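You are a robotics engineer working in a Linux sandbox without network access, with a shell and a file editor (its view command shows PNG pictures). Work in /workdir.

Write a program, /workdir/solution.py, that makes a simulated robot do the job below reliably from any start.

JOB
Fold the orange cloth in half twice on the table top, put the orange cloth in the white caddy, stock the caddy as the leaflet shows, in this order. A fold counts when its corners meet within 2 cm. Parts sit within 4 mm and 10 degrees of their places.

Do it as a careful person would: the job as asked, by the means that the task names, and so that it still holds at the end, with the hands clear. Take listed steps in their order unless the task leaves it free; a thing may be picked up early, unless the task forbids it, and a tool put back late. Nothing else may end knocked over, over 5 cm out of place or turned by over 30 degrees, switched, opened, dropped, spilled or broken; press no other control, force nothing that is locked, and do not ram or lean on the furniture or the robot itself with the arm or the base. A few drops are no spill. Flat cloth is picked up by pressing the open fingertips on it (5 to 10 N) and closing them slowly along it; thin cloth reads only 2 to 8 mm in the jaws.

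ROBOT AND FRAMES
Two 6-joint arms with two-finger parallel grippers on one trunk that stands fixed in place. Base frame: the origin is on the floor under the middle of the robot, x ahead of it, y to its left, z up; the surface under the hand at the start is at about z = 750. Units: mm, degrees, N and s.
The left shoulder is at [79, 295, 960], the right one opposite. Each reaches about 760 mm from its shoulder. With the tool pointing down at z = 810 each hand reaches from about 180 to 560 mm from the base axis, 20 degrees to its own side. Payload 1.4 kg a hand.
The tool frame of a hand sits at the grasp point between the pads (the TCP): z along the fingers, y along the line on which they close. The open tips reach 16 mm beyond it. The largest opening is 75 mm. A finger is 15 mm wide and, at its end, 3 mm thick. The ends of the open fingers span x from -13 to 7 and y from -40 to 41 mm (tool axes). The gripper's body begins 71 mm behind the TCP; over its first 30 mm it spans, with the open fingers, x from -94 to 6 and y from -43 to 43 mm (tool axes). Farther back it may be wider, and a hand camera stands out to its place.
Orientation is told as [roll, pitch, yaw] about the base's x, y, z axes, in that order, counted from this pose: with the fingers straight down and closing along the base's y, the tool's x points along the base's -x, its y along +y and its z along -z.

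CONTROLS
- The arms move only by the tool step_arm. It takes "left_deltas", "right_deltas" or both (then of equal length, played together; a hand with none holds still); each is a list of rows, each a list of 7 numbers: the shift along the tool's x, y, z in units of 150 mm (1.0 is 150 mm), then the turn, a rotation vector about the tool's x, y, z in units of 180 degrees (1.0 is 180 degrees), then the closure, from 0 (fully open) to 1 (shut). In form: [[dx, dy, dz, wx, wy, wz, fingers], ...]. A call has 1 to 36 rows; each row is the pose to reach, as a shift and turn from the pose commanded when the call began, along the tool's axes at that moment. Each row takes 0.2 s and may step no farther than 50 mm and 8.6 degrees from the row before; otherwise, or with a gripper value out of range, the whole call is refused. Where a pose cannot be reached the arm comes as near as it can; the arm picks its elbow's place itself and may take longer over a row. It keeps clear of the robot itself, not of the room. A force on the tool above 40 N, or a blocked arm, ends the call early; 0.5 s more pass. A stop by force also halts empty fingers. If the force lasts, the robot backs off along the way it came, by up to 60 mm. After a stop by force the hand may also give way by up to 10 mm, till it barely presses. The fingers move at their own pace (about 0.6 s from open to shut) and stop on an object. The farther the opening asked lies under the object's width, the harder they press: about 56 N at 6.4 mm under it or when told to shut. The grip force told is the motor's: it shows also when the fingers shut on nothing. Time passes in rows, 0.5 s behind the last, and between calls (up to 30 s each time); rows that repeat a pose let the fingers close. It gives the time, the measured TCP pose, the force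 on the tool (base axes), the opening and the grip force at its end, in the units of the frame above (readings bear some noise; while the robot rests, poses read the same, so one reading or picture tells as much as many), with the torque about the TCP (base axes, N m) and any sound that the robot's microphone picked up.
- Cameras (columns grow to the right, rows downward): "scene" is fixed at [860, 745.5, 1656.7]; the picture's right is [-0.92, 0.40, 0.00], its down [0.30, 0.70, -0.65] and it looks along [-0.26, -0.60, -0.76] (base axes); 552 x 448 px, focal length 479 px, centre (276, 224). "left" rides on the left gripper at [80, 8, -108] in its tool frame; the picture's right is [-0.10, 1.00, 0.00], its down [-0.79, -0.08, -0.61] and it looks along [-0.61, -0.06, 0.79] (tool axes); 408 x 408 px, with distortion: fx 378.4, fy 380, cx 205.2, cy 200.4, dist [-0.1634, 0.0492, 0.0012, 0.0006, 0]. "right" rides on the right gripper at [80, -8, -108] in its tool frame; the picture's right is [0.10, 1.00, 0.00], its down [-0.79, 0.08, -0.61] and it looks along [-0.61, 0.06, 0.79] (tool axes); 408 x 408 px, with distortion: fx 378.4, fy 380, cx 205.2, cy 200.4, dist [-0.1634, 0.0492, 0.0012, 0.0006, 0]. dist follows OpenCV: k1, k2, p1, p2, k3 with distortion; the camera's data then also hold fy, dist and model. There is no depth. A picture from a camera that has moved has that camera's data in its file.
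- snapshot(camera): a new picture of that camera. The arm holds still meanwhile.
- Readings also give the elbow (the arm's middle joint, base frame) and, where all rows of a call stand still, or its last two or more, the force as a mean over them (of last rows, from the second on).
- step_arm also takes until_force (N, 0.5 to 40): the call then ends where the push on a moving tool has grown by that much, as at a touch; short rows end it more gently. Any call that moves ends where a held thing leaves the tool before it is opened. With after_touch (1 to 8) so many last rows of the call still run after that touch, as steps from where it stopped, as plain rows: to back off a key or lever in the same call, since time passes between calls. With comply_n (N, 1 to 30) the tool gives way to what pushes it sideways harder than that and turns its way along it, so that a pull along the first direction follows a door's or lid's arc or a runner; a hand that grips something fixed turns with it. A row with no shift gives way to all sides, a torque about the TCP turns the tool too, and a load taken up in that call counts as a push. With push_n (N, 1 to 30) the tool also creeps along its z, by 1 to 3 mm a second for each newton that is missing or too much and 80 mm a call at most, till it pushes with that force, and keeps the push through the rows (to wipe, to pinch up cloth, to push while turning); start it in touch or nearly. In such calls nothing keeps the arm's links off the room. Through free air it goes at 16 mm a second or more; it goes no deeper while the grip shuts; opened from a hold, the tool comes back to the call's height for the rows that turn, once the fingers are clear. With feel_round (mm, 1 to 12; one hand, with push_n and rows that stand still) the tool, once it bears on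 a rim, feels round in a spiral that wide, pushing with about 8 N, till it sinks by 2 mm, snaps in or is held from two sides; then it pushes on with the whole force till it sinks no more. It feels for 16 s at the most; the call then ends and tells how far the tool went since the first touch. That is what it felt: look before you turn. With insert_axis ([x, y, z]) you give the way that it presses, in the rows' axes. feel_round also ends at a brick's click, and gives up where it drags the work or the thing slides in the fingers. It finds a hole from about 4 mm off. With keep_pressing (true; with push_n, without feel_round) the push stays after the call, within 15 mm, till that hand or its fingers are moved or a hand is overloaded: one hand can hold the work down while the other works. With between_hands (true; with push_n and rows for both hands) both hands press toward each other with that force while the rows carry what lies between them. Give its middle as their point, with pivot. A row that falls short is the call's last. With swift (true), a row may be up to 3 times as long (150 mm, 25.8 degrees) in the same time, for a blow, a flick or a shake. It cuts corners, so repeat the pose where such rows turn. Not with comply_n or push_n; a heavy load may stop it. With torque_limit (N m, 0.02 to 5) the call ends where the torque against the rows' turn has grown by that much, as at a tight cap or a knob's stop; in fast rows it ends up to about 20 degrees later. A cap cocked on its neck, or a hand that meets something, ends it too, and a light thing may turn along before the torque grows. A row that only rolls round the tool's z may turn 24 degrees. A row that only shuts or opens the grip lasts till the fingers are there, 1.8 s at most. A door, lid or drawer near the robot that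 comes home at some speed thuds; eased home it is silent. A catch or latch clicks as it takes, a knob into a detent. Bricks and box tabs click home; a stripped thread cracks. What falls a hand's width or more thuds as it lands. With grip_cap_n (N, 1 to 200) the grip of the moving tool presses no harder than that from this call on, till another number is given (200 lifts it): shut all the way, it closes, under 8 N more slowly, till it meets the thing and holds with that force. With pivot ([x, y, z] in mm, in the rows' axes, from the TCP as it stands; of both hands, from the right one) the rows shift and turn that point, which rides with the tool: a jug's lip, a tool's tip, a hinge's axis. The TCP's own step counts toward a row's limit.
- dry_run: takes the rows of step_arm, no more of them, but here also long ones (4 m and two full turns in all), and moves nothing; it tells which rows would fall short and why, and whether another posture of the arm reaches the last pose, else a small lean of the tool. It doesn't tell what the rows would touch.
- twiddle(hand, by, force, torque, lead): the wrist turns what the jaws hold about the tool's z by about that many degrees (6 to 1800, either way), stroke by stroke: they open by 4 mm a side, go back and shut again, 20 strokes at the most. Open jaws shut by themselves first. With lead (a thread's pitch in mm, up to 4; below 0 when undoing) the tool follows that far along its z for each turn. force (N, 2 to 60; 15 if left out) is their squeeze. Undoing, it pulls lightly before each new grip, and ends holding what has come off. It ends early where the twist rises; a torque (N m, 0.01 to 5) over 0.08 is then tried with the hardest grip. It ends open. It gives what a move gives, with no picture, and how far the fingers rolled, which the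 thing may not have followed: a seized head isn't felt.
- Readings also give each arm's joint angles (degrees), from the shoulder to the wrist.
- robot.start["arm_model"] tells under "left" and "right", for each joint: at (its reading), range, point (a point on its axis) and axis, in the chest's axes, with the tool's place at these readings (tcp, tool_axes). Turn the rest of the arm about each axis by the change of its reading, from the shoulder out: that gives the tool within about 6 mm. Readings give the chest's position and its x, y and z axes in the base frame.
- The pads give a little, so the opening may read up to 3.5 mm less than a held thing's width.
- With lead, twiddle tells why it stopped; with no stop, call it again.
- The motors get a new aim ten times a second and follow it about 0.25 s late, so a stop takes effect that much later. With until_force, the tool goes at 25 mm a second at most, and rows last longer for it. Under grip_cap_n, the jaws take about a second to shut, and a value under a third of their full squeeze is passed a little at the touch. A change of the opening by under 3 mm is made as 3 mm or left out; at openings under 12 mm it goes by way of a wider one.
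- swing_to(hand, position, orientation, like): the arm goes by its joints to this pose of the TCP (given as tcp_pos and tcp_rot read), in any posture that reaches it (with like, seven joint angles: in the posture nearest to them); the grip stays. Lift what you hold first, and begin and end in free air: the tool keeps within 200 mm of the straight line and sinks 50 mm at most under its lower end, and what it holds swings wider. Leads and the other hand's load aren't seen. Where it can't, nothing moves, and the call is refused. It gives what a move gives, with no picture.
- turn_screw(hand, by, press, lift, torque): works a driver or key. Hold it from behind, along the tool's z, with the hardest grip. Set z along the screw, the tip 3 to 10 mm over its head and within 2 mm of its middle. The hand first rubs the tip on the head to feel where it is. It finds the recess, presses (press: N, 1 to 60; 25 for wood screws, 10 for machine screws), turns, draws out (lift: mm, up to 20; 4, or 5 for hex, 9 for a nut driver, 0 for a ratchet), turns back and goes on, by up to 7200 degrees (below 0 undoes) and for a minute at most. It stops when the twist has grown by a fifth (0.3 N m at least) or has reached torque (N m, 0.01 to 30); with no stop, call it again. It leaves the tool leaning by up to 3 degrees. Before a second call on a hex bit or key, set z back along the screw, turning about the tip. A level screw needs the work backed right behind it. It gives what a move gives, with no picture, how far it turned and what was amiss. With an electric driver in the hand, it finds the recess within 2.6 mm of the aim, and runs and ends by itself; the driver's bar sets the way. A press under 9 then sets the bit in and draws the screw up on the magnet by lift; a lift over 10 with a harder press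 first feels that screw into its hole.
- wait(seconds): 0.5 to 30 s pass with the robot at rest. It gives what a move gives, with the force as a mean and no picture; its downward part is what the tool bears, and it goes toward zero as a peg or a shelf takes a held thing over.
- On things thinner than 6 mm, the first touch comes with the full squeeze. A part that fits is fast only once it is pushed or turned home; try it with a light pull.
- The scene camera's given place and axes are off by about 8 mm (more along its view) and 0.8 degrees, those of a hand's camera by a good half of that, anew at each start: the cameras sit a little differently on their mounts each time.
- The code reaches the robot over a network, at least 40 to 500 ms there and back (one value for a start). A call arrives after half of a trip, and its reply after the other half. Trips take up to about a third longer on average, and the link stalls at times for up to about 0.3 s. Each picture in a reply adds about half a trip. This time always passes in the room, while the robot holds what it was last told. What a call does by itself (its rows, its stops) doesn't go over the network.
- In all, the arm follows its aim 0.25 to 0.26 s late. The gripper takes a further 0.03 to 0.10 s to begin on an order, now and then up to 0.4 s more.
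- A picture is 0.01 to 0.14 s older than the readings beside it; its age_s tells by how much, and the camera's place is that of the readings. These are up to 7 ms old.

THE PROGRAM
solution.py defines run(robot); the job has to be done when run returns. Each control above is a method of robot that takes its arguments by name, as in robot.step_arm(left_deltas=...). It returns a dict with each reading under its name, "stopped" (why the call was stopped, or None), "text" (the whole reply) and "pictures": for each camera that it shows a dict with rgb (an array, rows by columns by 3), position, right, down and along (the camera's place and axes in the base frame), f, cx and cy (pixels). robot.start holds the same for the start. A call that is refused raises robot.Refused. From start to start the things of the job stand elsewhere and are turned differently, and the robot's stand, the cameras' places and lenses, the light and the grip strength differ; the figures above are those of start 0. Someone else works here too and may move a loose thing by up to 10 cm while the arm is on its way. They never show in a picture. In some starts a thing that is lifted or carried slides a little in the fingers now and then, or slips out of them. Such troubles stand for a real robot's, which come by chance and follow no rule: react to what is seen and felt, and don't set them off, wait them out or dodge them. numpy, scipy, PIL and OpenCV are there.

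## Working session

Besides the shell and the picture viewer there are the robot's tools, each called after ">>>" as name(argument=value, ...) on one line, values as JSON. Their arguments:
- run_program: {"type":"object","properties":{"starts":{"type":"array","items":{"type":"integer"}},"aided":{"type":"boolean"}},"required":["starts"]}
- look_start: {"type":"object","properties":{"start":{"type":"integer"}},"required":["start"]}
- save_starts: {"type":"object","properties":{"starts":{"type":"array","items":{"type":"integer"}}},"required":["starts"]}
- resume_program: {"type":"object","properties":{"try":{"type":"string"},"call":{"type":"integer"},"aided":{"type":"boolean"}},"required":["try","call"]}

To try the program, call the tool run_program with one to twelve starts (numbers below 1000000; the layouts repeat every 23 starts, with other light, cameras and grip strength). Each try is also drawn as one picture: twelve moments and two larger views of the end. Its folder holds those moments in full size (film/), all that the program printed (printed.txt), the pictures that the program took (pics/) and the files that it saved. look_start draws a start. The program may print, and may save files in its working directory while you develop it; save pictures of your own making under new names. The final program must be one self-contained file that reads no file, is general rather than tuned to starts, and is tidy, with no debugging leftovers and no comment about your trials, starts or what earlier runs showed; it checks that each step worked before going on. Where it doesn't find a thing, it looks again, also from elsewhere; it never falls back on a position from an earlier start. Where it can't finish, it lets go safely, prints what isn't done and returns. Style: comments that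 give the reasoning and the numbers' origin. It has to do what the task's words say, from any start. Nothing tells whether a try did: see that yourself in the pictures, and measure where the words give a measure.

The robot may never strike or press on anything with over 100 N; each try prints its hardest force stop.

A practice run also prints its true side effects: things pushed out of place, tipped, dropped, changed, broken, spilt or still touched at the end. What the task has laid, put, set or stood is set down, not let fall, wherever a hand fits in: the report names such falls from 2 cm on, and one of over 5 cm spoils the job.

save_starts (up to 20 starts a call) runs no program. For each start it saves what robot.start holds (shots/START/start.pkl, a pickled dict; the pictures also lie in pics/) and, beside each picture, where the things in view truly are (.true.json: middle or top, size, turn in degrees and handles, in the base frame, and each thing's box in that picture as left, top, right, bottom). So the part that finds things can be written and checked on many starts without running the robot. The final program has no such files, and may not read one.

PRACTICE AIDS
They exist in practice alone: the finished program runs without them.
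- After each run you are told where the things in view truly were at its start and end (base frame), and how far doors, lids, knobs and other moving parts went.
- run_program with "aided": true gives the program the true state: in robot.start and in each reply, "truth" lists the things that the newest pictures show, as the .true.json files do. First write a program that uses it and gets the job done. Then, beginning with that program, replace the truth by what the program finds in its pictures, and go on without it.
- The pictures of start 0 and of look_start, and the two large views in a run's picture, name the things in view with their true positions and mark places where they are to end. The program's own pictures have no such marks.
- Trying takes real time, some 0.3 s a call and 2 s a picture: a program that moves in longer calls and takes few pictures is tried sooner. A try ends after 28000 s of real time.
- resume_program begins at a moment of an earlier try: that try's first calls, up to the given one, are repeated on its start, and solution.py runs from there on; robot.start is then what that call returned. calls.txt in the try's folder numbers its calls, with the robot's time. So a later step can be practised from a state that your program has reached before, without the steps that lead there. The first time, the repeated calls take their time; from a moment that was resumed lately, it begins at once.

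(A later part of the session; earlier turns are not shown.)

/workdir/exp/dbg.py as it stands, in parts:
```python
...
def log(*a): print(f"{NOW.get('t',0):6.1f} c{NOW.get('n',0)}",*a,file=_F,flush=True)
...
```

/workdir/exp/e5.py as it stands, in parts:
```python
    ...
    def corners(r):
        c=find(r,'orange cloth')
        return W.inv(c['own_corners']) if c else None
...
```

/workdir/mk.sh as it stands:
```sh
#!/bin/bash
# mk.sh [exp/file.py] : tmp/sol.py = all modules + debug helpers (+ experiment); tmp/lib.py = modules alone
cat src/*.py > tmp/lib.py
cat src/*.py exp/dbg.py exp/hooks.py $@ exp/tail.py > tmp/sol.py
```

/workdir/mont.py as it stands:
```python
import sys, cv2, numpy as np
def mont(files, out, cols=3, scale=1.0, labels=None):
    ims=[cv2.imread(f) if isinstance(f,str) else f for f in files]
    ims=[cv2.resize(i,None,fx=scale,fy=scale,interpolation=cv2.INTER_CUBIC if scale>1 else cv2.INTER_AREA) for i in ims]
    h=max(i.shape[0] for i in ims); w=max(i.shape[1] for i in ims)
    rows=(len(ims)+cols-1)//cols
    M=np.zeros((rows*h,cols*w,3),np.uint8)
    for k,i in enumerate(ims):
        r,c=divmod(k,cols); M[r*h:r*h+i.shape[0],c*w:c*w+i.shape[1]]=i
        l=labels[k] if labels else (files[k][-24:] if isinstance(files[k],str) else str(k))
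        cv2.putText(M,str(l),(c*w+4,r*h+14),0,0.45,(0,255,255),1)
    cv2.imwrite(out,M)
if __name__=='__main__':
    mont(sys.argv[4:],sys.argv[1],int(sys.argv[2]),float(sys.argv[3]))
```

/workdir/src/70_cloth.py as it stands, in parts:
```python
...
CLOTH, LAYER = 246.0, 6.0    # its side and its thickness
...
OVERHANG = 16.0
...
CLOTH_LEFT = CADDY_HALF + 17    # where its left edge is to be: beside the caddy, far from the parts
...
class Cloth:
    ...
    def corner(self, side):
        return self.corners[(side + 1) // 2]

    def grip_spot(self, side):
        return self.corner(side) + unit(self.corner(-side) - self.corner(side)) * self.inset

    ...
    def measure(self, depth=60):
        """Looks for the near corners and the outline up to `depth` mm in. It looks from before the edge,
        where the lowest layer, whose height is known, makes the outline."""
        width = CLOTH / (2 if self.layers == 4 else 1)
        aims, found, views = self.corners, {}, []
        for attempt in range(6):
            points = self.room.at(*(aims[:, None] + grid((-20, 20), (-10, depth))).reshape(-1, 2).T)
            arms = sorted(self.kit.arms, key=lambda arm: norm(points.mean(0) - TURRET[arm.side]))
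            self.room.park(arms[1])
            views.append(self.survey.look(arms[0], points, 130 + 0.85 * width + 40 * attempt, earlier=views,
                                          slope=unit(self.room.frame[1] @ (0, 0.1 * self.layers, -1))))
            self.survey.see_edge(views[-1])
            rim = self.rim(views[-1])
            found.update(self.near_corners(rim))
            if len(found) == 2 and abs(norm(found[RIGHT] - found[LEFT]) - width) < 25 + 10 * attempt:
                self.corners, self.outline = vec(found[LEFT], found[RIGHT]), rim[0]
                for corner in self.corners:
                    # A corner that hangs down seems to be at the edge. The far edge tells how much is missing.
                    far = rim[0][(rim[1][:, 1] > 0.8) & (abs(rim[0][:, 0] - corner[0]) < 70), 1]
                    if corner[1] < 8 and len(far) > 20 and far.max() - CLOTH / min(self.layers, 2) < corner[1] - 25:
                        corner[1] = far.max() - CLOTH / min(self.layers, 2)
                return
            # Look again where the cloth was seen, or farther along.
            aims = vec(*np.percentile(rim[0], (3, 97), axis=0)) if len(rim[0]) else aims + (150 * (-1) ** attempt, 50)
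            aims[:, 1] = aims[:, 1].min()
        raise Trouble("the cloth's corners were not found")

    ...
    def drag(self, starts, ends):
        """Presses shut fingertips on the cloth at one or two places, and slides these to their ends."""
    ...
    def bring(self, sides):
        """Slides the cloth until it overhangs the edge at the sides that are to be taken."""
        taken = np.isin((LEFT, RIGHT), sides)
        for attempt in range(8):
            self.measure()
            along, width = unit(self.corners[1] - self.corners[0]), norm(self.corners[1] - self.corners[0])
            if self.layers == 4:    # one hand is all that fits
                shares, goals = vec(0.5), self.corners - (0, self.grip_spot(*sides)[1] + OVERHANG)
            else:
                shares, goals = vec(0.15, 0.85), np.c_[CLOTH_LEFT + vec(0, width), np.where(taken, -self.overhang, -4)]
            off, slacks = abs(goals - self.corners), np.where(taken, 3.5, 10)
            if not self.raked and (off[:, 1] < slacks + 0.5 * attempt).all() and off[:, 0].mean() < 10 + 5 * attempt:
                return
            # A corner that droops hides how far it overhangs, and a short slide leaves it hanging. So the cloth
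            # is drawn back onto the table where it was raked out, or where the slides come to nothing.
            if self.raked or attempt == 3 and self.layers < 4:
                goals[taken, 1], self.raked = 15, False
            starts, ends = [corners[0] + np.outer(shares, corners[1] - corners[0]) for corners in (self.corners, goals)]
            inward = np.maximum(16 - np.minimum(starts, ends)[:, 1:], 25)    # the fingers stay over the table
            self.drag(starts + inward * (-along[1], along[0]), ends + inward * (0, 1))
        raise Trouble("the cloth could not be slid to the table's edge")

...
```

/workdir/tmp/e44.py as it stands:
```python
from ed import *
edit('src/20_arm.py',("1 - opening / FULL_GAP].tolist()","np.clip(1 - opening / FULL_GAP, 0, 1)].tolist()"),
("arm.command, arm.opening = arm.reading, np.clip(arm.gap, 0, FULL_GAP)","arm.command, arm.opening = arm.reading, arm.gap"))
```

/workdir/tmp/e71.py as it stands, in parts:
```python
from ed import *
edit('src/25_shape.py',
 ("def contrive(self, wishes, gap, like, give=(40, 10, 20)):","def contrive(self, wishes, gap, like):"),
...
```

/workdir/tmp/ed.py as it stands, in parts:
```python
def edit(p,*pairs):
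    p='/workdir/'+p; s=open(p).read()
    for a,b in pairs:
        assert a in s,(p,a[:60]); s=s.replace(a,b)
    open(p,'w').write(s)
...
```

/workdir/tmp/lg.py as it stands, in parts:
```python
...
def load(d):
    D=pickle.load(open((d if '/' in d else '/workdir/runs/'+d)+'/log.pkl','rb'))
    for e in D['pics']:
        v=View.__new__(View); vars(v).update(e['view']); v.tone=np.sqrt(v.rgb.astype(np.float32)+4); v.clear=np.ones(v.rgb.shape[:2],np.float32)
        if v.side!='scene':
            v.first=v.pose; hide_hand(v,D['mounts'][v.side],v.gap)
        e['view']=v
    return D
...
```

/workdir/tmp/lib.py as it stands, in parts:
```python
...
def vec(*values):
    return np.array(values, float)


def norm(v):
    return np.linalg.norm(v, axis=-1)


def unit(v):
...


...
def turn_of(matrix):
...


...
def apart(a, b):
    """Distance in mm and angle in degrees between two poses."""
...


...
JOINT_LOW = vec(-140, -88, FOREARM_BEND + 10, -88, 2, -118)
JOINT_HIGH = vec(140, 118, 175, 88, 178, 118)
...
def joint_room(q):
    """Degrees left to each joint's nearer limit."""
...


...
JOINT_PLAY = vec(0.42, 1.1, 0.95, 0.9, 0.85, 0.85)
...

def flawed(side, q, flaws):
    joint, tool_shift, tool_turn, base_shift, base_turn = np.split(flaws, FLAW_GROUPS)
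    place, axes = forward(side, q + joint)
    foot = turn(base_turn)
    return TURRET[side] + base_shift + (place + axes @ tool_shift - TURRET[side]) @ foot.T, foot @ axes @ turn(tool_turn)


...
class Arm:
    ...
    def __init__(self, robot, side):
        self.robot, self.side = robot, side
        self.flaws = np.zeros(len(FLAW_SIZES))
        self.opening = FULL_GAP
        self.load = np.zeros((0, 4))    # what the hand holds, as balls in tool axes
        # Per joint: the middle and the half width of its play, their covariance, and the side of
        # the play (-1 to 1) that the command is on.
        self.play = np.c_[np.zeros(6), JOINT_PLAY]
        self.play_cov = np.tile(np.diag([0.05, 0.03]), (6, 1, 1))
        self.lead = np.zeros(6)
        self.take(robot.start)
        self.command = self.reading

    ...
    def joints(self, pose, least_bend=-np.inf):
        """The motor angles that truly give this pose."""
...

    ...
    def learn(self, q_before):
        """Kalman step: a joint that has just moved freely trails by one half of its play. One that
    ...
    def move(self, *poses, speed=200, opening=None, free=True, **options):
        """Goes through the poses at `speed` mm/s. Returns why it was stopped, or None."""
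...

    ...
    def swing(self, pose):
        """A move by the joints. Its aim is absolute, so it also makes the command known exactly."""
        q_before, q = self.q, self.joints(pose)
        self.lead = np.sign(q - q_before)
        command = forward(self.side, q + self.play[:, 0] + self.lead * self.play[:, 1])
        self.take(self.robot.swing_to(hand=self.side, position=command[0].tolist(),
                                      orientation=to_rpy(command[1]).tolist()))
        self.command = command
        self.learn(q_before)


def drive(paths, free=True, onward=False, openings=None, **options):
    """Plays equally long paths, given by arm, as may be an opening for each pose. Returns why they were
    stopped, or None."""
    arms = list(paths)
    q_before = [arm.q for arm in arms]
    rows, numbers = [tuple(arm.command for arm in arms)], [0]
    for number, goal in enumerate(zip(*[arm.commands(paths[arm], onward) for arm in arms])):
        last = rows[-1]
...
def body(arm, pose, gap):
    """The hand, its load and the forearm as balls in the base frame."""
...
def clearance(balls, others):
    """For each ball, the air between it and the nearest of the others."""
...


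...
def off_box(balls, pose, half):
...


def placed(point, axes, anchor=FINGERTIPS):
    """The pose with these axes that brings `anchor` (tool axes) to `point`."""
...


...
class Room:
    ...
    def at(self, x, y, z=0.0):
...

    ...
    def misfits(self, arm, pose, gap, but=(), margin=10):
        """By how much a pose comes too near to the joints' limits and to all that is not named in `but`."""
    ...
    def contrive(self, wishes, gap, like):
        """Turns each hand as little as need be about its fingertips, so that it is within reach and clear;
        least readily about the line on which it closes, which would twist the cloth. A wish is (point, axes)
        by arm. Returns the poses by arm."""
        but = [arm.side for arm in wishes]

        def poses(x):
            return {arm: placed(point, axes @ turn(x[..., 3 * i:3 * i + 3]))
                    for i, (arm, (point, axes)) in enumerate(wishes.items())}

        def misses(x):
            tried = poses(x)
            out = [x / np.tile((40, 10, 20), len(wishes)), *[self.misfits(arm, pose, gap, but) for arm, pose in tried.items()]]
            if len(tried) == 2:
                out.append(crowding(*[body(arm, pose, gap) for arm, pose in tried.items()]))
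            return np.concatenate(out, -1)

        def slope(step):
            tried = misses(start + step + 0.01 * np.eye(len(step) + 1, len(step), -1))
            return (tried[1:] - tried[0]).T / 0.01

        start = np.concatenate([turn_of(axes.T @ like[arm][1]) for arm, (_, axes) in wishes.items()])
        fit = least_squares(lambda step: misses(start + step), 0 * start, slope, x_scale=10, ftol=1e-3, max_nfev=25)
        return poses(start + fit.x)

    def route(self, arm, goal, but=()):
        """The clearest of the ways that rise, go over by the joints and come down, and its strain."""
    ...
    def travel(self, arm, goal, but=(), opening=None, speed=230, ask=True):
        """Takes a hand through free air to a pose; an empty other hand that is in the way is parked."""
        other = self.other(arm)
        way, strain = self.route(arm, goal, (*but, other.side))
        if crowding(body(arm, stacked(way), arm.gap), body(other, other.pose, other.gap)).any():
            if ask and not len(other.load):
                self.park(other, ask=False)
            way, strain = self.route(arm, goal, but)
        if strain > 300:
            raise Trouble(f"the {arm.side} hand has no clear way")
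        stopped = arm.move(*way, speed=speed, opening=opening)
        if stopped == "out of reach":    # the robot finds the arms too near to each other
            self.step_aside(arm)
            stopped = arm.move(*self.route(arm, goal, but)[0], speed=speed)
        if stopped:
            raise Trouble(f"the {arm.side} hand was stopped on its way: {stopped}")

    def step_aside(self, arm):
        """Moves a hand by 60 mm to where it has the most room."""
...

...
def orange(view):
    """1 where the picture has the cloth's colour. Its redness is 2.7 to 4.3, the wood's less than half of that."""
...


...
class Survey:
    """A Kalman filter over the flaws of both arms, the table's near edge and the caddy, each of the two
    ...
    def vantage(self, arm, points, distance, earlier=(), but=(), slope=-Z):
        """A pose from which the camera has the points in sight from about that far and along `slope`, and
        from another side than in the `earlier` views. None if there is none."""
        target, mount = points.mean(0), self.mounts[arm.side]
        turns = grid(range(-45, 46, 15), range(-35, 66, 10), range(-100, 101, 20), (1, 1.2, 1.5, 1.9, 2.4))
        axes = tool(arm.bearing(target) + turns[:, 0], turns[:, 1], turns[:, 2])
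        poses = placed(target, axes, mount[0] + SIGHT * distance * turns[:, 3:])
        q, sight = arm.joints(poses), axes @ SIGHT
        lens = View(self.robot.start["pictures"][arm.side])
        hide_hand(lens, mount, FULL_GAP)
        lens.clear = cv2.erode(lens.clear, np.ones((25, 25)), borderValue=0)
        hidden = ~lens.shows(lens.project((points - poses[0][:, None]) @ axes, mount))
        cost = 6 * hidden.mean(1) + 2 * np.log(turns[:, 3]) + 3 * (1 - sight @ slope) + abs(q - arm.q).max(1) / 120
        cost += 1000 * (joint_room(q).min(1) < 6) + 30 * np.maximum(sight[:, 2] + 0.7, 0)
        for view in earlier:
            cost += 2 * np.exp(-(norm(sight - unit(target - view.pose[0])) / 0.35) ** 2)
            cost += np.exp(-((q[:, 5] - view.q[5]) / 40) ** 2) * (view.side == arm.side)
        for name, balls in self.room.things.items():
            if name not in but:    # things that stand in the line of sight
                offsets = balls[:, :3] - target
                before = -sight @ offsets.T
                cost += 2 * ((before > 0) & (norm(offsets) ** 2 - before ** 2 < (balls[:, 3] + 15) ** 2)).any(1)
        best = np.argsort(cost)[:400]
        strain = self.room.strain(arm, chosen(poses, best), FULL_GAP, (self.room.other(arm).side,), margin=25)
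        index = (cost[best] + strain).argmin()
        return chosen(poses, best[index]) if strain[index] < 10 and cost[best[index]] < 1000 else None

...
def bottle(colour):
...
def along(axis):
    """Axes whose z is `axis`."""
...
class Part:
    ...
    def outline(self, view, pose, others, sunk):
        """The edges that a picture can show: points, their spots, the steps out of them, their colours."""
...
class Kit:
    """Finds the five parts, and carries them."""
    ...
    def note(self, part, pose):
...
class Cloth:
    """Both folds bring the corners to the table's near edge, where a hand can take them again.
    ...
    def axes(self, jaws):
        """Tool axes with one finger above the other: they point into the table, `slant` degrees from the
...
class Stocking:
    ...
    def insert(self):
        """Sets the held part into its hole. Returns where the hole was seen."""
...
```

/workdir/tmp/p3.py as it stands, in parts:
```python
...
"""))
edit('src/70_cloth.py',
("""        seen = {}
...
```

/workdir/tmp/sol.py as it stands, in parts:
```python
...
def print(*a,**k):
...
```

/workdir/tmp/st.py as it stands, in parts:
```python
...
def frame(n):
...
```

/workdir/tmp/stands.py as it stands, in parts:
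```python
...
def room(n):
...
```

```bash
cd /workdir; cat tmp/lg.py; cat > tmp/q2.py <<'EOF'
import sys; sys.path.insert(0,'/workdir/tmp')
import pickle,numpy as np
from lib import *
np.set_printoptions(suppress=True,precision=1,linewidth=200)
D=pickle.load(open('runs/067_start2648/log.pkl','rb'))
class R: pass
r=R(); r.start=pickle.load(open('shots/3/start.pkl','rb'))
S=Survey(r); room=S.room; room.frame=D['frame']; del room.boxes['unknown']
K=Kit(S); C=Cloth(K)
for p,xyz in zip(K.parts,((481,134,6),(544,64,6),(456,80,6),(505,202,6),(570,183,6))): K.note(p,(room.at(*xyz),np.eye(3)))
room.berth=8
arm=S.arms['right']; print(room.at(349,23,12))
for lean,cam in ((-40,1),(-30,1),(-20,1),(-10,1),(0,1),(-20,-1),(0,-1)):
  for pt in ((364,135,85),(365,86,72),(349,57,68),(349,23,12)):
    pose=placed(room.at(*pt),C.axes((27,lean,cam))); b=body(arm,pose,4)
    print(lean,cam,pt,'room',joint_room(arm.joints(pose)),'beam',off_box(b,*room.boxes['beam'][0]).min().round(),{k[:3]:int(clearance(b,v).min()) for k,v in room.things.items()})
EOF
python tmp/q2.py
```

```text
import sys,pickle,glob,os,time; sys.path.insert(0,'/workdir/tmp'); sys.path.insert(0,'/workdir')
from lib import *
from mont import mont
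np.set_printoptions(suppress=True,precision=1,linewidth=220)
def load(d):
    D=pickle.load(open((d if '/' in d else '/workdir/runs/'+d)+'/log.pkl','rb'))
    for e in D['pics']:
        v=View.__new__(View); vars(v).update(e['view']); v.tone=np.sqrt(v.rgb.astype(np.float32)+4); v.clear=np.ones(v.rgb.shape[:2],np.float32)
        if v.side!='scene':
            v.first=v.pose; hide_hand(v,D['mounts'][v.side],v.gap)
        e['view']=v
    return D
def final(D,v):
    v.pose=compose(flawed(v.side,v.q,D['x'][:18] if v.side=='left' else D['x'][18:36]),D['mounts'][v.side]); return v
def bgr(v): return v.rgb[:,:,::-1].copy()
def find(truth,name,key='centre'): return next((t for t in truth or () if t['name']==name and key in t),None)
def dots(im,sp,c=(0,255,0),k=1):
    for p in np.reshape(sp,(-1,2)): cv2.circle(im,(int((p[0]+.5)*k),int((p[1]+.5)*k)),0 if k==1 else 1,c,-1)
    return im
[372.2  -4.4 762. ]
-40 1 (364, 135, 85) room [103.1 100.2  45.6  75.6  73.5  93.5] beam 133.0 {'tur': 138, 'spr': -3, 'ref': 38, 'wat': 33, 'fun': 60, 'bru': 61}
-40 1 (365, 86, 72) room [94.7 98.8 44.1 74.6 67.7 99.8] beam 96.0 {'tur': 138, 'spr': 37, 'ref': 10, 'wat': 20, 'fun': 97, 'bru': 99}
-40 1 (349, 57, 68) room [ 90.   95.2  48.7  77.   64.5 103.6] beam 87.0 {'tur': 139, 'spr': 62, 'ref': 29, 'wat': 21, 'fun': 124, 'bru': 132}
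-40 1 (349, 23, 12) room [ 84.5  84.3  48.5  67.9  60.8 108.2] beam 63.0 {'tur': 140, 'spr': 91, 'ref': 39, 'wat': 40, 'fun': 152, 'bru': 162}
-30 1 (364, 135, 85) room [101.6  95.9  57.4  82.9  68.7  97.6] beam 136.0 {'tur': 139, 'spr': 10, 'ref': 51, 'wat': 37, 'fun': 82, 'bru': 80}
-30 1 (365, 86, 72) room [ 93.9  94.6  56.2  82.9  64.4 104.4] beam 98.0 {'tur': 140, 'spr': 47, 'ref': 31, 'wat': 28, 'fun': 116, 'bru': 115}
-30 1 (349, 57, 68) room [ 89.5  90.8  61.3  79.8  62.1 108.5] beam 88.0 {'tur': 140, 'spr': 74, 'ref': 50, 'wat': 35, 'fun': 142, 'bru': 147}
-30 1 (349, 23, 12) room [ 84.5  81.6  60.7  87.4  59.6 113.4] beam 62.0 {'tur': 141, 'spr': 103, 'ref': 54, 'wat': 47, 'fun': 164, 'bru': 176}
-20 1 (364, 135, 85) room [100.6  89.4  70.7  65.6  65.1 102.1] beam 144.0 {'tur': 141, 'spr': 29, 'ref': 69, 'wat': 46, 'fun': 104, 'bru': 102}
-20 1 (365, 86, 72) room [ 93.5  88.   69.8  64.9  62.3 109.3] beam 106.0 {'tur': 141, 'spr': 61, 'ref': 56, 'wat': 41, 'fun': 135, 'bru': 134}
-20 1 (349, 57, 68) room [ 89.6  84.   75.6  61.2  60.9 113.4] beam 96.0 {'tur': 142, 'spr': 88, 'ref': 74, 'wat': 52, 'fun': 161, 'bru': 165}
-20 1 (349, 23, 12) room [ 84.9  76.   74.8  67.7  59.4 117.6] beam 65.0 {'tur': 142, 'spr': 115, 'ref': 73, 'wat': 57, 'fun': 177, 'bru': 191}
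-10 1 (364, 135, 85) room [100.1  80.8  65.3  48.   62.6 107. ] beam 156.0 {'tur': 142, 'spr': 50, 'ref': 90, 'wat': 58, 'fun': 125, 'bru': 126}
-10 1 (365, 86, 72) room [ 93.6  79.5  66.1  47.   61.2 114.1] beam 118.0 {'tur': 142, 'spr': 78, 'ref': 81, 'wat': 56, 'fun': 152, 'bru': 155}
-10 1 (349, 57, 68) room [ 89.9  75.   59.2  42.7  60.6 117.8] beam 108.0 {'tur': 143, 'spr': 105, 'ref': 100, 'wat': 70, 'fun': 180, 'bru': 185}
-10 1 (349, 23, 12) room [ 85.6  67.9  60.1  48.5  60.  112.9] beam 71.0 {'tur': 142, 'spr': 128, 'ref': 95, 'wat': 70, 'fun': 192, 'bru': 207}
0 1 (364, 135, 85) room [100.1  70.2  47.3  29.6  61.1 112. ] beam 170.0 {'tur': 143, 'spr': 70, 'ref': 113, 'wat': 73, 'fun': 129, 'bru': 150}
0 1 (365, 86, 72) room [ 94.   69.   48.2  28.6  61.  117.2] beam 133.0 {'tur': 143, 'spr': 95, 'ref': 106, 'wat': 67, 'fun': 152, 'bru': 176}
0 1 (349, 57, 68) room [ 90.5  63.6  39.3  23.3  61.1 113.3] beam 123.0 {'tur': 143, 'spr': 122, 'ref': 125, 'wat': 85, 'fun': 183, 'bru': 206}
0 1 (349, 23, 12) room [ 86.5  57.2  40.2  28.6  61.3 108.8] beam 81.0 {'tur': 142, 'spr': 140, 'ref': 118, 'wat': 85, 'fun': 207, 'bru': 224}
-20 -1 (364, 135, 85) room [104.9 101.   45.1  81.1  66.9 -42. ] beam 138.0 {'tur': 138, 'spr': -8, 'ref': 53, 'wat': 13, 'fun': 66, 'bru': 84}
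-20 -1 (365, 86, 72) room [ 95.9  99.4  43.9  80.5  63.2 -50.9] beam 102.0 {'tur': 138, 'spr': 28, 'ref': 41, 'wat': 9, 'fun': 99, 'bru': 112}
-20 -1 (349, 57, 68) room [ 90.7  95.6  48.7  77.1  61.3 -56.2] beam 92.0 {'tur': 139, 'spr': 56, 'ref': 60, 'wat': 13, 'fun': 128, 'bru': 143}
-20 -1 (349, 23, 12) room [ 84.8  84.5  48.7  85.2  59.4 -61.4] beam 55.0 {'tur': 140, 'spr': 84, 'ref': 60, 'wat': 23, 'fun': 146, 'bru': 168}
0 -1 (364, 135, 85) room [101.4  89.6  71.   43.8  61.2 -54.5] beam 152.0 {'tur': 141, 'spr': 32, 'ref': 83, 'wat': 36, 'fun': 106, 'bru': 118}
0 -1 (365, 86, 72) room [ 93.8  87.9  70.2  42.4  61.  -61. ] beam 114.0 {'tur': 141, 'spr': 57, 'ref': 76, 'wat': 38, 'fun': 133, 'bru': 144}
0 -1 (349, 57, 68) room [ 89.5  83.7  75.1  38.5  61.1 -56.2] beam 104.0 {'tur': 142, 'spr': 87, 'ref': 94, 'wat': 49, 'fun': 160, 'bru': 174}
0 -1 (349, 23, 12) room [ 84.5  75.5  75.5  45.   61.5 -50.6] beam 76.0 {'tur': 142, 'spr': 109, 'ref': 89, 'wat': 51, 'fun': 174, 'bru': 197}
```

```bash
cd /workdir; sed -n 1,30p fake.py | cut -c1-200; tail -25 fake.py | cut -c1-200; python - <<'EOF'
import glob,re,numpy as np
for f in sorted(glob.glob('/workdir/runs/06[4567]_start*/log.txt')):
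    L=open(f).readlines(); out=[]; cur=np.zeros(3); ch=None
    for l in L:
        if '## choose' in l: c=l.split()[4]
        if '## scoop True' in l: ch=c; cur=np.zeros(3)
        if 'contrive' in l:
            for m in re.findall(r"\]\), \(\[([^\]]*)\]\)",l):
                v=np.array(m.replace(',',' ').split(),float); cur=np.where(abs(v)>abs(cur),v,cur)
        if 'STATE free' in l: out.append((ch,cur.astype(int).tolist()))
    print(f[-21:-8],'L%d'%(int(f[-12:-8])%23),out)
EOF
```

```text
# kinematic stand-in for the robot, to catch plain bugs before a run
import pickle,sys,json,os,time,numpy as np
os.makedirs('/workdir/tmp/fk',exist_ok=True); os.chdir('/workdir/tmp/fk')
G={}; exec(compile(open('/workdir/tmp/sol.py').read(),'/workdir/tmp/sol.py','exec'),G)
class R:
    class Refused(Exception): pass
    def __init__(s,n):
        s.start=pickle.load(open(f'/workdir/shots/{n}/start.pkl','rb')); s.start['truth']=json.load(open(f'/workdir/shots/{n}/pics/000_scene.true.json'))['things']
        s.c={h:(np.array(s.start[h+'_tcp_pos']),G['from_rpy'](s.start[h+'_tcp_rot'])) for h in('left','right')}; s.t=0; s.gap={h:75. for h in s.c}
        s.m={h:G['stated_mount'](s,h) for h in s.c}
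    def rep(s):
        r=dict(s.start); r['stopped']=None; r['text']=''; r['time_s']=round(s.t,1); r['pictures']=dict(r['pictures'])
        for h,(p,A) in s.c.items():
            r[h+'_tcp_pos']=p.tolist(); r[h+'_tcp_rot']=G['to_rpy'](A).tolist(); c=G['compose']((p,A),s.m[h]); r[h+'_finger_gap']=max(s.gap[h],3)
            r['pictures'][h]=dict(r['pictures'][h],position=c[0],right=c[1][:,0],down=c[1][:,1],along=c[1][:,2])
        return r
    def step_arm(s,**k):
        for h in s.c:
            if h+'_deltas' in k:
                d=np.array(k[h+'_deltas']); assert len(d)<=36; p,A=s.c[h]; s.c[h]=(p+A@d[-1,:3]*150,A@G['turn'](d[-1,3:6]*180)); s.gap[h]=75*(1-d[-1,6]); assert 0<=d[:,6].min()<=d[:,6].max()<=1
        s.t+=len(d)*.2+.7; return s.rep()
    def swing_to(s,hand,position,orientation): s.c[hand]=(np.array(position),G['from_rpy'](orientation)); s.t+=2.5; return s.rep()
    def snapshot(s,camera): s.t+=.3; return s.rep()
    def wait(s,seconds): s.t+=seconds; return s.rep()
G["Survey"].see_caddy=lambda s,*a:True
G["Survey"].see_edge=lambda s,*a:True
G['true_mount']=lambda v,m:m
if os.path.exists('/workdir/exp/fakes.py'): exec(open('/workdir/exp/fakes.py').read(),G)
for n in sys.argv[1:]: r=R(int(n)); t=time.process_time(); G['START']=int(n); G['run'](r); print(n,'time',round(r.t),'cpu',round(time.process_time()-t,1))
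class R:
    class Refused(Exception): pass
    def __init__(s,n):
        s.start=pickle.load(open(f'/workdir/shots/{n}/start.pkl','rb')); s.start['truth']=json.load(open(f'/workdir/shots/{n}/pics/000_scene.true.json'))['things']
        s.c={h:(np.array(s.start[h+'_tcp_pos']),G['from_rpy'](s.start[h+'_tcp_rot'])) for h in('left','right')}; s.t=0; s.gap={h:75. for h in s.c}
        s.m={h:G['stated_mount'](s,h) for h in s.c}
    def rep(s):
        r=dict(s.start); r['stopped']=None; r['text']=''; r['time_s']=round(s.t,1); r['pictures']=dict(r['pictures'])
        for h,(p,A) in s.c.items():
            r[h+'_tcp_pos']=p.tolist(); r[h+'_tcp_rot']=G['to_rpy'](A).tolist(); c=G['compose']((p,A),s.m[h]); r[h+'_finger_gap']=max(s.gap[h],3)
            r['pictures'][h]=dict(r['pictures'][h],position=c[0],right=c[1][:,0],down=c[1][:,1],along=c[1][:,2])
        return r
    def step_arm(s,**k):
        for h in s.c:
            if h+'_deltas' in k:
                d=np.array(k[h+'_deltas']); assert len(d)<=36; p,A=s.c[h]; s.c[h]=(p+A@d[-1,:3]*150,A@G['turn'](d[-1,3:6]*180)); s.gap[h]=75*(1-d[-1,6]); assert 0<=d[:,6].min()<=d[:,6].max()<=1
        s.t+=len(d)*.2+.7; return s.rep()
    def swing_to(s,hand,position,orientation): s.c[hand]=(np.array(position),G['from_rpy'](orientation)); s.t+=2.5; return s.rep()
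    def snapshot(s,camera): s.t+=.3; return s.rep()
    def wait(s,seconds): s.t+=seconds; return s.rep()
G["Survey"].see_caddy=lambda s,*a:True
G["Survey"].see_edge=lambda s,*a:True
G['true_mount']=lambda v,m:m
if os.path.exists('/workdir/exp/fakes.py'): exec(open('/workdir/exp/fakes.py').read(),G)
for n in sys.argv[1:]: r=R(int(n)); t=time.process_time(); G['START']=int(n); G['run'](r); print(n,'time',round(r.t),'cpu',round(time.process_time()-t,1))
064_start2555 L2 [('0.3', [13, 8, 7]), ('188704.8', [0, 0, 0]), ('14868.0', [0, 0, 0])]
064_start2557 L4 [('9.0', [-17, -5, 3]), ('51442.2', [0, 0, 0]), ('2942.8', [0, 0, 0])]
064_start2559 L6 [('0.4', [0, 0, 0]), ('22.5', [0, 0, 0]), ('0.5', [0, 0, 0])]
064_start2560 L7 [('3.7', [-10, -3, -2]), ('273968.2', [0, 0, 0]), ('27457.6', [5, 0, 0])]
064_start2565 L12 [('0.3', [-9, -3, 7]), ('128639.2', [-11, -2, 3]), ('11519.5', [5, -1, 0])]
064_start2566 L13 [('8.5', [13, 4, -8]), ('130477.1', [19, 1, 4]), ('31992.7', [0, 0, 0])]
064_start2569 L16 [('71.4', [12, 3, 3]), ('22258.4', [16, 3, 36]), ('15.3', [0, 0, 0])]
064_start2574 L21 [('3.2', [0, 0, 0]), ('151211.8', [23, 3, 7]), ('32683.2', [0, 0, 0])]
065_start2583 L7 [('4.0', [-9, -3, -2]), ('300315.9', [0, 0, 0]), ('27575.5', [5, 0, 0])]
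065_start2585 L9 [('5.4', [-53, 1, -8]), ('100252.5', [0, 0, 0]), ('7754.6', [0, 0, 0])]
065_start2586 L10 [('0.4', [-13, -4, 4]), ('178323.1', [0, 0, 0]), ('16381.5', [0, 0, 0])]
065_start2587 L11 []
065_start2590 L14 [('0.3', [-10, -4, 7]), ('182587.2', [0, 0, 0]), ('16006.7', [0, 0, 0])]
065_start2591 L15 [('0.3', [0, 0, 0]), ('93641.0', [0, 0, 0]), ('8414.2', [0, 0, 0])]
065_start2596 L20 [('6.2', [12, 7, -9]), ('134255.6', [26, 2, 6])]
065_start2597 L21 [('4.1', [0, 0, 0]), ('148379.9', [-19, 9, -7]), ('39784.4', [0, 0, 0])]
066_start2612 L13 [('1.6', [6, -1, -1])]
066_start2619 L20 [('3.1', [0, 0, 0]), ('142825.3', [24, 4, 8]), ('39610.2', [0, 0, 0])]
066_start2620 L21 [('3.2', [0, 0, 0]), ('150515.3', [24, 3, 8]), ('37016.8', [0, 0, 0])]
066_start2635 L13 [('9.0', [-10, 5, -7]), ('141420.0', [22, 2, 5]), ('36904.8', [0, 0, 0])]
066_start2643 L21 [('3.3', [0, 0, 0]), ('147111.2', [24, 2, 7]), ('33935.9', [0, 0, 0])]
067_start2645 L0 [('0.9', [-10, -2, 7]), ('190193.0', [0, 0, 0]), ('15123.4', [0, 0, 0])]
067_start2646 L1 [('2.9', [-12, 1, -2]), ('96709.5', [0, 0, 0]), ('9341.1', [0, 0, 0])]
067_start2648 L3 [('12.9', [-63, -4, -17])]
067_start2650 L5 [('13.7', [-22, -6, -8]), ('306727.7', [0, 0, 0]), ('29604.7', [6, -1, -1])]
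067_start2653 L8 [('0.5', [0, 0, 0]), ('88164.8', [0, 0, 0]), ('7002.7', [0, 0, 0])]
067_start2658 L13 [('2.3', [0, 0, 0]), ('92421.5', [-20, 9, -8]), ('22727.1', [-6, -1, 1])]
067_start2660 L15 [('0.3', [0, 0, 0]), ('88822.2', [0, 0, 0]), ('8464.1', [0, 0, 0])]
067_start2662 L17 [('0.4', [0, 0, 0]), ('48.4', [0, 0, 0]), ('0.6', [7, 0, 0])]
067_start2663 L18 [('8.7', [-18, -5, 3]), ('53452.0', [0, 0, 0]), ('3091.2', [0, 0, 0])]
067_start2664 L19 [('1.7', [0, 0, 0]), ('44779.9', [0, 0, 0]), ('2796.9', [0, 0, 0])]
067_start2666 L21 [('3.2', [0, 0, 0]), ('156043.8', [24, 3, 8]), ('37147.9', [0, 0, 0])]
067_start2667 L22 [('0.3', [0, 0, 0]), ('84979.7', [0, 0, 0]), ('7389.9', [0, 0, 0])]
```

```bash
cd /workdir; cat > tmp/e1.py <<'EOF'
from ed import edit
edit('src/25_shape.py',
('''        least readily about the line on which it closes, which would twist the cloth. A wish is (point, axes)
        by arm. Returns the poses by arm."""
''','''        least readily about the line on which it closes, which would twist the cloth. Its slant changes by little
        more than 25 degrees, or it could get caught behind a bottle. A wish is (point, axes) by arm. Returns the
        poses by arm."""
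'''),
('''            out = [x / np.tile((40, 10, 20), len(wishes)), *[self.misfits(arm, pose, gap, but) for arm, pose in tried.items()]]
''','''            out = [x / np.tile((40, 10, 20), len(wishes)), np.maximum(abs(x[..., ::3]) - 25, 0) / 3,
                   *[self.misfits(arm, pose, gap, but) for arm, pose in tried.items()]]
'''),
('''        if stopped == "out of reach":    # the robot finds the arms too near to each other
            self.step_aside(arm)
            stopped = arm.move(*self.route(arm, goal, but)[0], speed=speed)
''','''        if stopped == "out of reach":    # the robot finds the arms too near to each other, or a joint at its end
            self.step_aside(arm)
        if stopped == "out of reach" or not stopped and apart(arm.pose, goal)[0] > 13:
            arm.start_anew()
            stopped = arm.move(*self.route(arm, goal, but)[0], speed=speed)
'''))
edit('src/20_arm.py',
('''        # Per joint: the middle and the half width of its play, their covariance, and the side of
        # the play (-1 to 1) that the command is on.
        self.play = np.c_[np.zeros(6), JOINT_PLAY]
        self.play_cov = np.tile(np.diag([0.05, 0.03]), (6, 1, 1))
        self.lead = np.zeros(6)
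''','''        # Per joint: the middle and the half width of its play, their covariance, and the side of
        # the play (-1 to 1) that the command is on.
        self.play, self.play_cov = first_play()
        self.lead = np.zeros(6)
'''),
('''def flawed(side, q, flaws):
''','''def first_play():
    return np.c_[np.zeros(6), JOINT_PLAY], np.tile(np.diag([0.05, 0.03]), (6, 1, 1))


def flawed(side, q, flaws):
'''),
('''        self.command = command
        self.learn(q_before)

''','''        self.command = command
        self.learn(q_before)

    def start_anew(self):
        """Rows count from the robot's own command, which is lost track of where a joint has met its end.
        A swing on the spot sets it again; what was learnt of the play meanwhile is void."""
        self.play, self.play_cov = first_play()
        with suppress(self.robot.Refused):
            self.swing(flawed(self.side, np.clip(self.q, JOINT_LOW + 5, JOINT_HIGH - 5), self.flaws))

'''))
edit('src/50_survey.py',
('''        """A pose from which the camera has the points in sight from about that far and along `slope`, and
        from another side than in the `earlier` views. None if there is none."""
''','''        """A pose from which the camera has the points in sight from about that far and along `slope` (the longer,
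        the more exactly), and from another side than in the `earlier` views. None if there is none."""
'''),
('3 * (1 - sight @ slope)','3 * (norm(slope) - sight @ slope)'))
edit('src/70_cloth.py',
('''        where the lowest layer, whose height is known, makes the outline."""
''','''        where the lowest layer, whose height is known, makes the outline; but steeply, as a stack's shaded face
        may be too dark to count as orange."""
'''),
('''slope=unit(self.room.frame[1] @ (0, 0.1 * self.layers, -1))))''','''slope=self.layers * unit(self.room.frame[1] @ (0, min(0.1 * self.layers, 0.2), -1))))'''),
('''                    if corner[1] < 8 and len(far) > 20 and far.max() - CLOTH / min(self.layers, 2) < corner[1] - 25:
''','''                    if corner[1] < 8 and len(far) > 20 and 25 < corner[1] - far.max() + CLOTH / min(self.layers, 2) < 75:
'''),
('''            if self.layers == 4:    # one hand is all that fits
                shares, goals = vec(0.5), self.corners - (0, self.grip_spot(*sides)[1] + OVERHANG)
            else:
''','''            if self.layers == 4:    # one hand is all that fits, and cannot turn it
                shares = vec(0.5)
                goals = self.corners + (max(CLOTH_LEFT - 12 - self.corners[0, 0], 0), -self.grip_spot(*sides)[1] - OVERHANG)
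            else:
'''),
('''            off, slacks = abs(goals - self.corners), np.where(taken, 3.5, 10)
            if not self.raked and (off[:, 1] < slacks + 0.5 * attempt).all() and off[:, 0].mean() < 10 + 5 * attempt:
''','''            off, slacks = abs(goals - self.corners), np.where(taken, 3.5, 10) + attempt * (1.5 if self.layers == 4 else 0.5)
            if not self.raked and (off[:, 1] < slacks).all() and off[:, 0].mean() < 10 + 5 * attempt:
'''),
('''            self.drag(starts + inward * (-along[1], along[0]), ends + inward * (0, 1))
''','''            self.drag(*[points + inward * (-way[1], way[0]) for points, way in ((starts, along), (ends, unit(goals[1] - goals[0])))])
'''),
)
EOF
cd tmp; python e1.py; cd ..; head -30 src/10_geometry.py; cat > tmp/q2.py <<'EOF'
import sys; sys.path.insert(0,'/workdir/tmp')
import pickle,numpy as np
from contextlib import suppress
from lib import *
np.set_printoptions(suppress=True,precision=0,linewidth=200)
D=pickle.load(open('runs/067_start2648/log.pkl','rb'))
class R: pass
r=R(); r.start=pickle.load(open('shots/3/start.pkl','rb'))
S=Survey(r); room=S.room; room.frame=D['frame']; del room.boxes['unknown']
K=Kit(S); C=Cloth(K)
for p,xyz in zip(K.parts,((481,134,6),(544,64,6),(456,80,6),(505,202,6),(570,183,6))): K.note(p,(room.at(*xyz),np.eye(3)))
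room.berth=8
L,Rr=S.arms['left'],S.arms['right']; like=None
for y,z in ((-45,110),(0,105),(30,100),(65,100),(100,100),(139,105),(178,110),(156,97),(135,85),(112,79),(86,72),(57,68),(44,48),(30,28),(23,12)):
    w={L:(room.at(162,y,z),C.axes((27,-20,1))),Rr:(room.at(364,y,z),C.axes((27,-40,1)))}
    like=like or {a:placed(*v) for a,v in w.items()}
    like=room.contrive(w,4,like)
    print(y,z,[turn_of(w[a][1].T@like[a][1]) for a in w],{k[:3]:int(clearance(body(Rr,like[Rr],4),v).min()) for k,v in room.things.items()})
EOF
./mk.sh; python tmp/q2.py
```

```text
import copy

import cv2
import numpy as np
from scipy.optimize import least_squares
from scipy.spatial.transform import Rotation

# ------------------------------------------------------------------ geometry

TABLE_Z = 750.0
X, Y, Z = np.eye(3)
FINGERS_DOWN = np.diag([-1.0, 1.0, -1.0])    # the tool's axes at roll = pitch = yaw = 0


def vec(*values):
    return np.array(values, float)


def norm(v):
    return np.linalg.norm(v, axis=-1)


def unit(v):
    return v / (norm(v)[..., None] + 1e-12)


def at_height(p, z):
    return vec(p[0], p[1], z)


-45 110 [array([ 0.,  1., -0.]), array([ 2., -2.,  0.])] {'tur': 139, 'spr': 169, 'ref': 111, 'wat': 128, 'fun': 233, 'bru': 225}
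0 105 [array([ 0.,  1., -0.]), array([ 2., -2.,  0.])] {'tur': 138, 'spr': 124, 'ref': 71, 'wat': 88, 'fun': 189, 'bru': 182}
30 100 [array([ 0.,  1., -0.]), array([ 2., -2.,  0.])] {'tur': 138, 'spr': 94, 'ref': 46, 'wat': 62, 'fun': 159, 'bru': 153}
65 100 [array([ 0.,  1., -0.]), array([ 2., -2.,  0.])] {'tur': 137, 'spr': 61, 'ref': 28, 'wat': 40, 'fun': 127, 'bru': 121}
100 100 [array([ 0.,  1., -0.]), array([ 2., -2.,  0.])] {'tur': 137, 'spr': 29, 'ref': 26, 'wat': 31, 'fun': 96, 'bru': 90}
139 105 [array([-7.,  0., -1.]), array([17., -0.,  3.])] {'tur': 138, 'spr': 17, 'ref': 25, 'wat': 20, 'fun': 85, 'bru': 86}
178 110 [array([-5.,  1., -4.]), array([-1., -2., -3.])] {'tur': 138, 'spr': 18, 'ref': 89, 'wat': 65, 'fun': 47, 'bru': 42}
156 97 [array([0., 1., 1.]), array([-14.,  -2.,  -4.])] {'tur': 138, 'spr': 17, 'ref': 93, 'wat': 62, 'fun': 43, 'bru': 42}
135 85 [array([6., 0., 2.]), array([-25.,  -0.,  -8.])] {'tur': 139, 'spr': 17, 'ref': 99, 'wat': 59, 'fun': 43, 'bru': 51}
112 79 [array([17.,  0.,  3.]), array([-25.,   5., -21.])] {'tur': 140, 'spr': 17, 'ref': 101, 'wat': 53, 'fun': 64, 'bru': 73}
86 72 [array([24.,  0.,  4.]), array([-25.,  11., -20.])] {'tur': 140, 'spr': 17, 'ref': 85, 'wat': 52, 'fun': 86, 'bru': 92}
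57 68 [array([9., 0., 2.]), array([-12.,   0.,  -1.])] {'tur': 138, 'spr': 39, 'ref': 17, 'wat': 22, 'fun': 104, 'bru': 104}
44 48 [array([13.,  0.,  2.]), array([-2.,  1.,  2.])] {'tur': 139, 'spr': 75, 'ref': 17, 'wat': 32, 'fun': 132, 'bru': 137}
30 28 [array([9., 0., 1.]), array([-3., -1.,  0.])] {'tur': 140, 'spr': 80, 'ref': 18, 'wat': 36, 'fun': 137, 'bru': 143}
23 12 [array([ 1.,  1., -0.]), array([-2., -2., -1.])] {'tur': 140, 'spr': 86, 'ref': 24, 'wat': 42, 'fun': 144, 'bru': 150}
```

```bash
cd /workdir; wc -l src/*.py; head -40 src/10_geometry.py; cat mk.sh
```

```text
   172 src/10_geometry.py
   226 src/20_arm.py
   198 src/25_shape.py
   150 src/30_view.py
   132 src/40_caddy.py
   264 src/50_survey.py
   244 src/60_parts.py
   428 src/65_kit.py
   621 src/70_cloth.py
   247 src/80_stock.py
   117 src/90_run.py
  2799 total
import copy

import cv2
import numpy as np
from scipy.optimize import least_squares
from scipy.spatial.transform import Rotation

# ------------------------------------------------------------------ geometry

TABLE_Z = 750.0
X, Y, Z = np.eye(3)
FINGERS_DOWN = np.diag([-1.0, 1.0, -1.0])    # the tool's axes at roll = pitch = yaw = 0


def vec(*values):
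    return np.array(values, float)


def norm(v):
    return np.linalg.norm(v, axis=-1)


def unit(v):
    return v / (norm(v)[..., None] + 1e-12)


def at_height(p, z):
    return vec(p[0], p[1], z)


def heading(v):
    return np.degrees(np.arctan2(v[..., 1], v[..., 0]))


def toward(deg):
    return about(Z, deg)[..., 0]


def wrap(deg, period=360.0):
    return (deg + period / 2) % period - period / 2
#!/bin/bash
# mk.sh [exp/file.py] : tmp/sol.py = all modules + debug helpers (+ experiment); tmp/lib.py = modules alone
cat src/*.py > tmp/lib.py
cat src/*.py exp/dbg.py exp/hooks.py $@ exp/tail.py > tmp/sol.py
```

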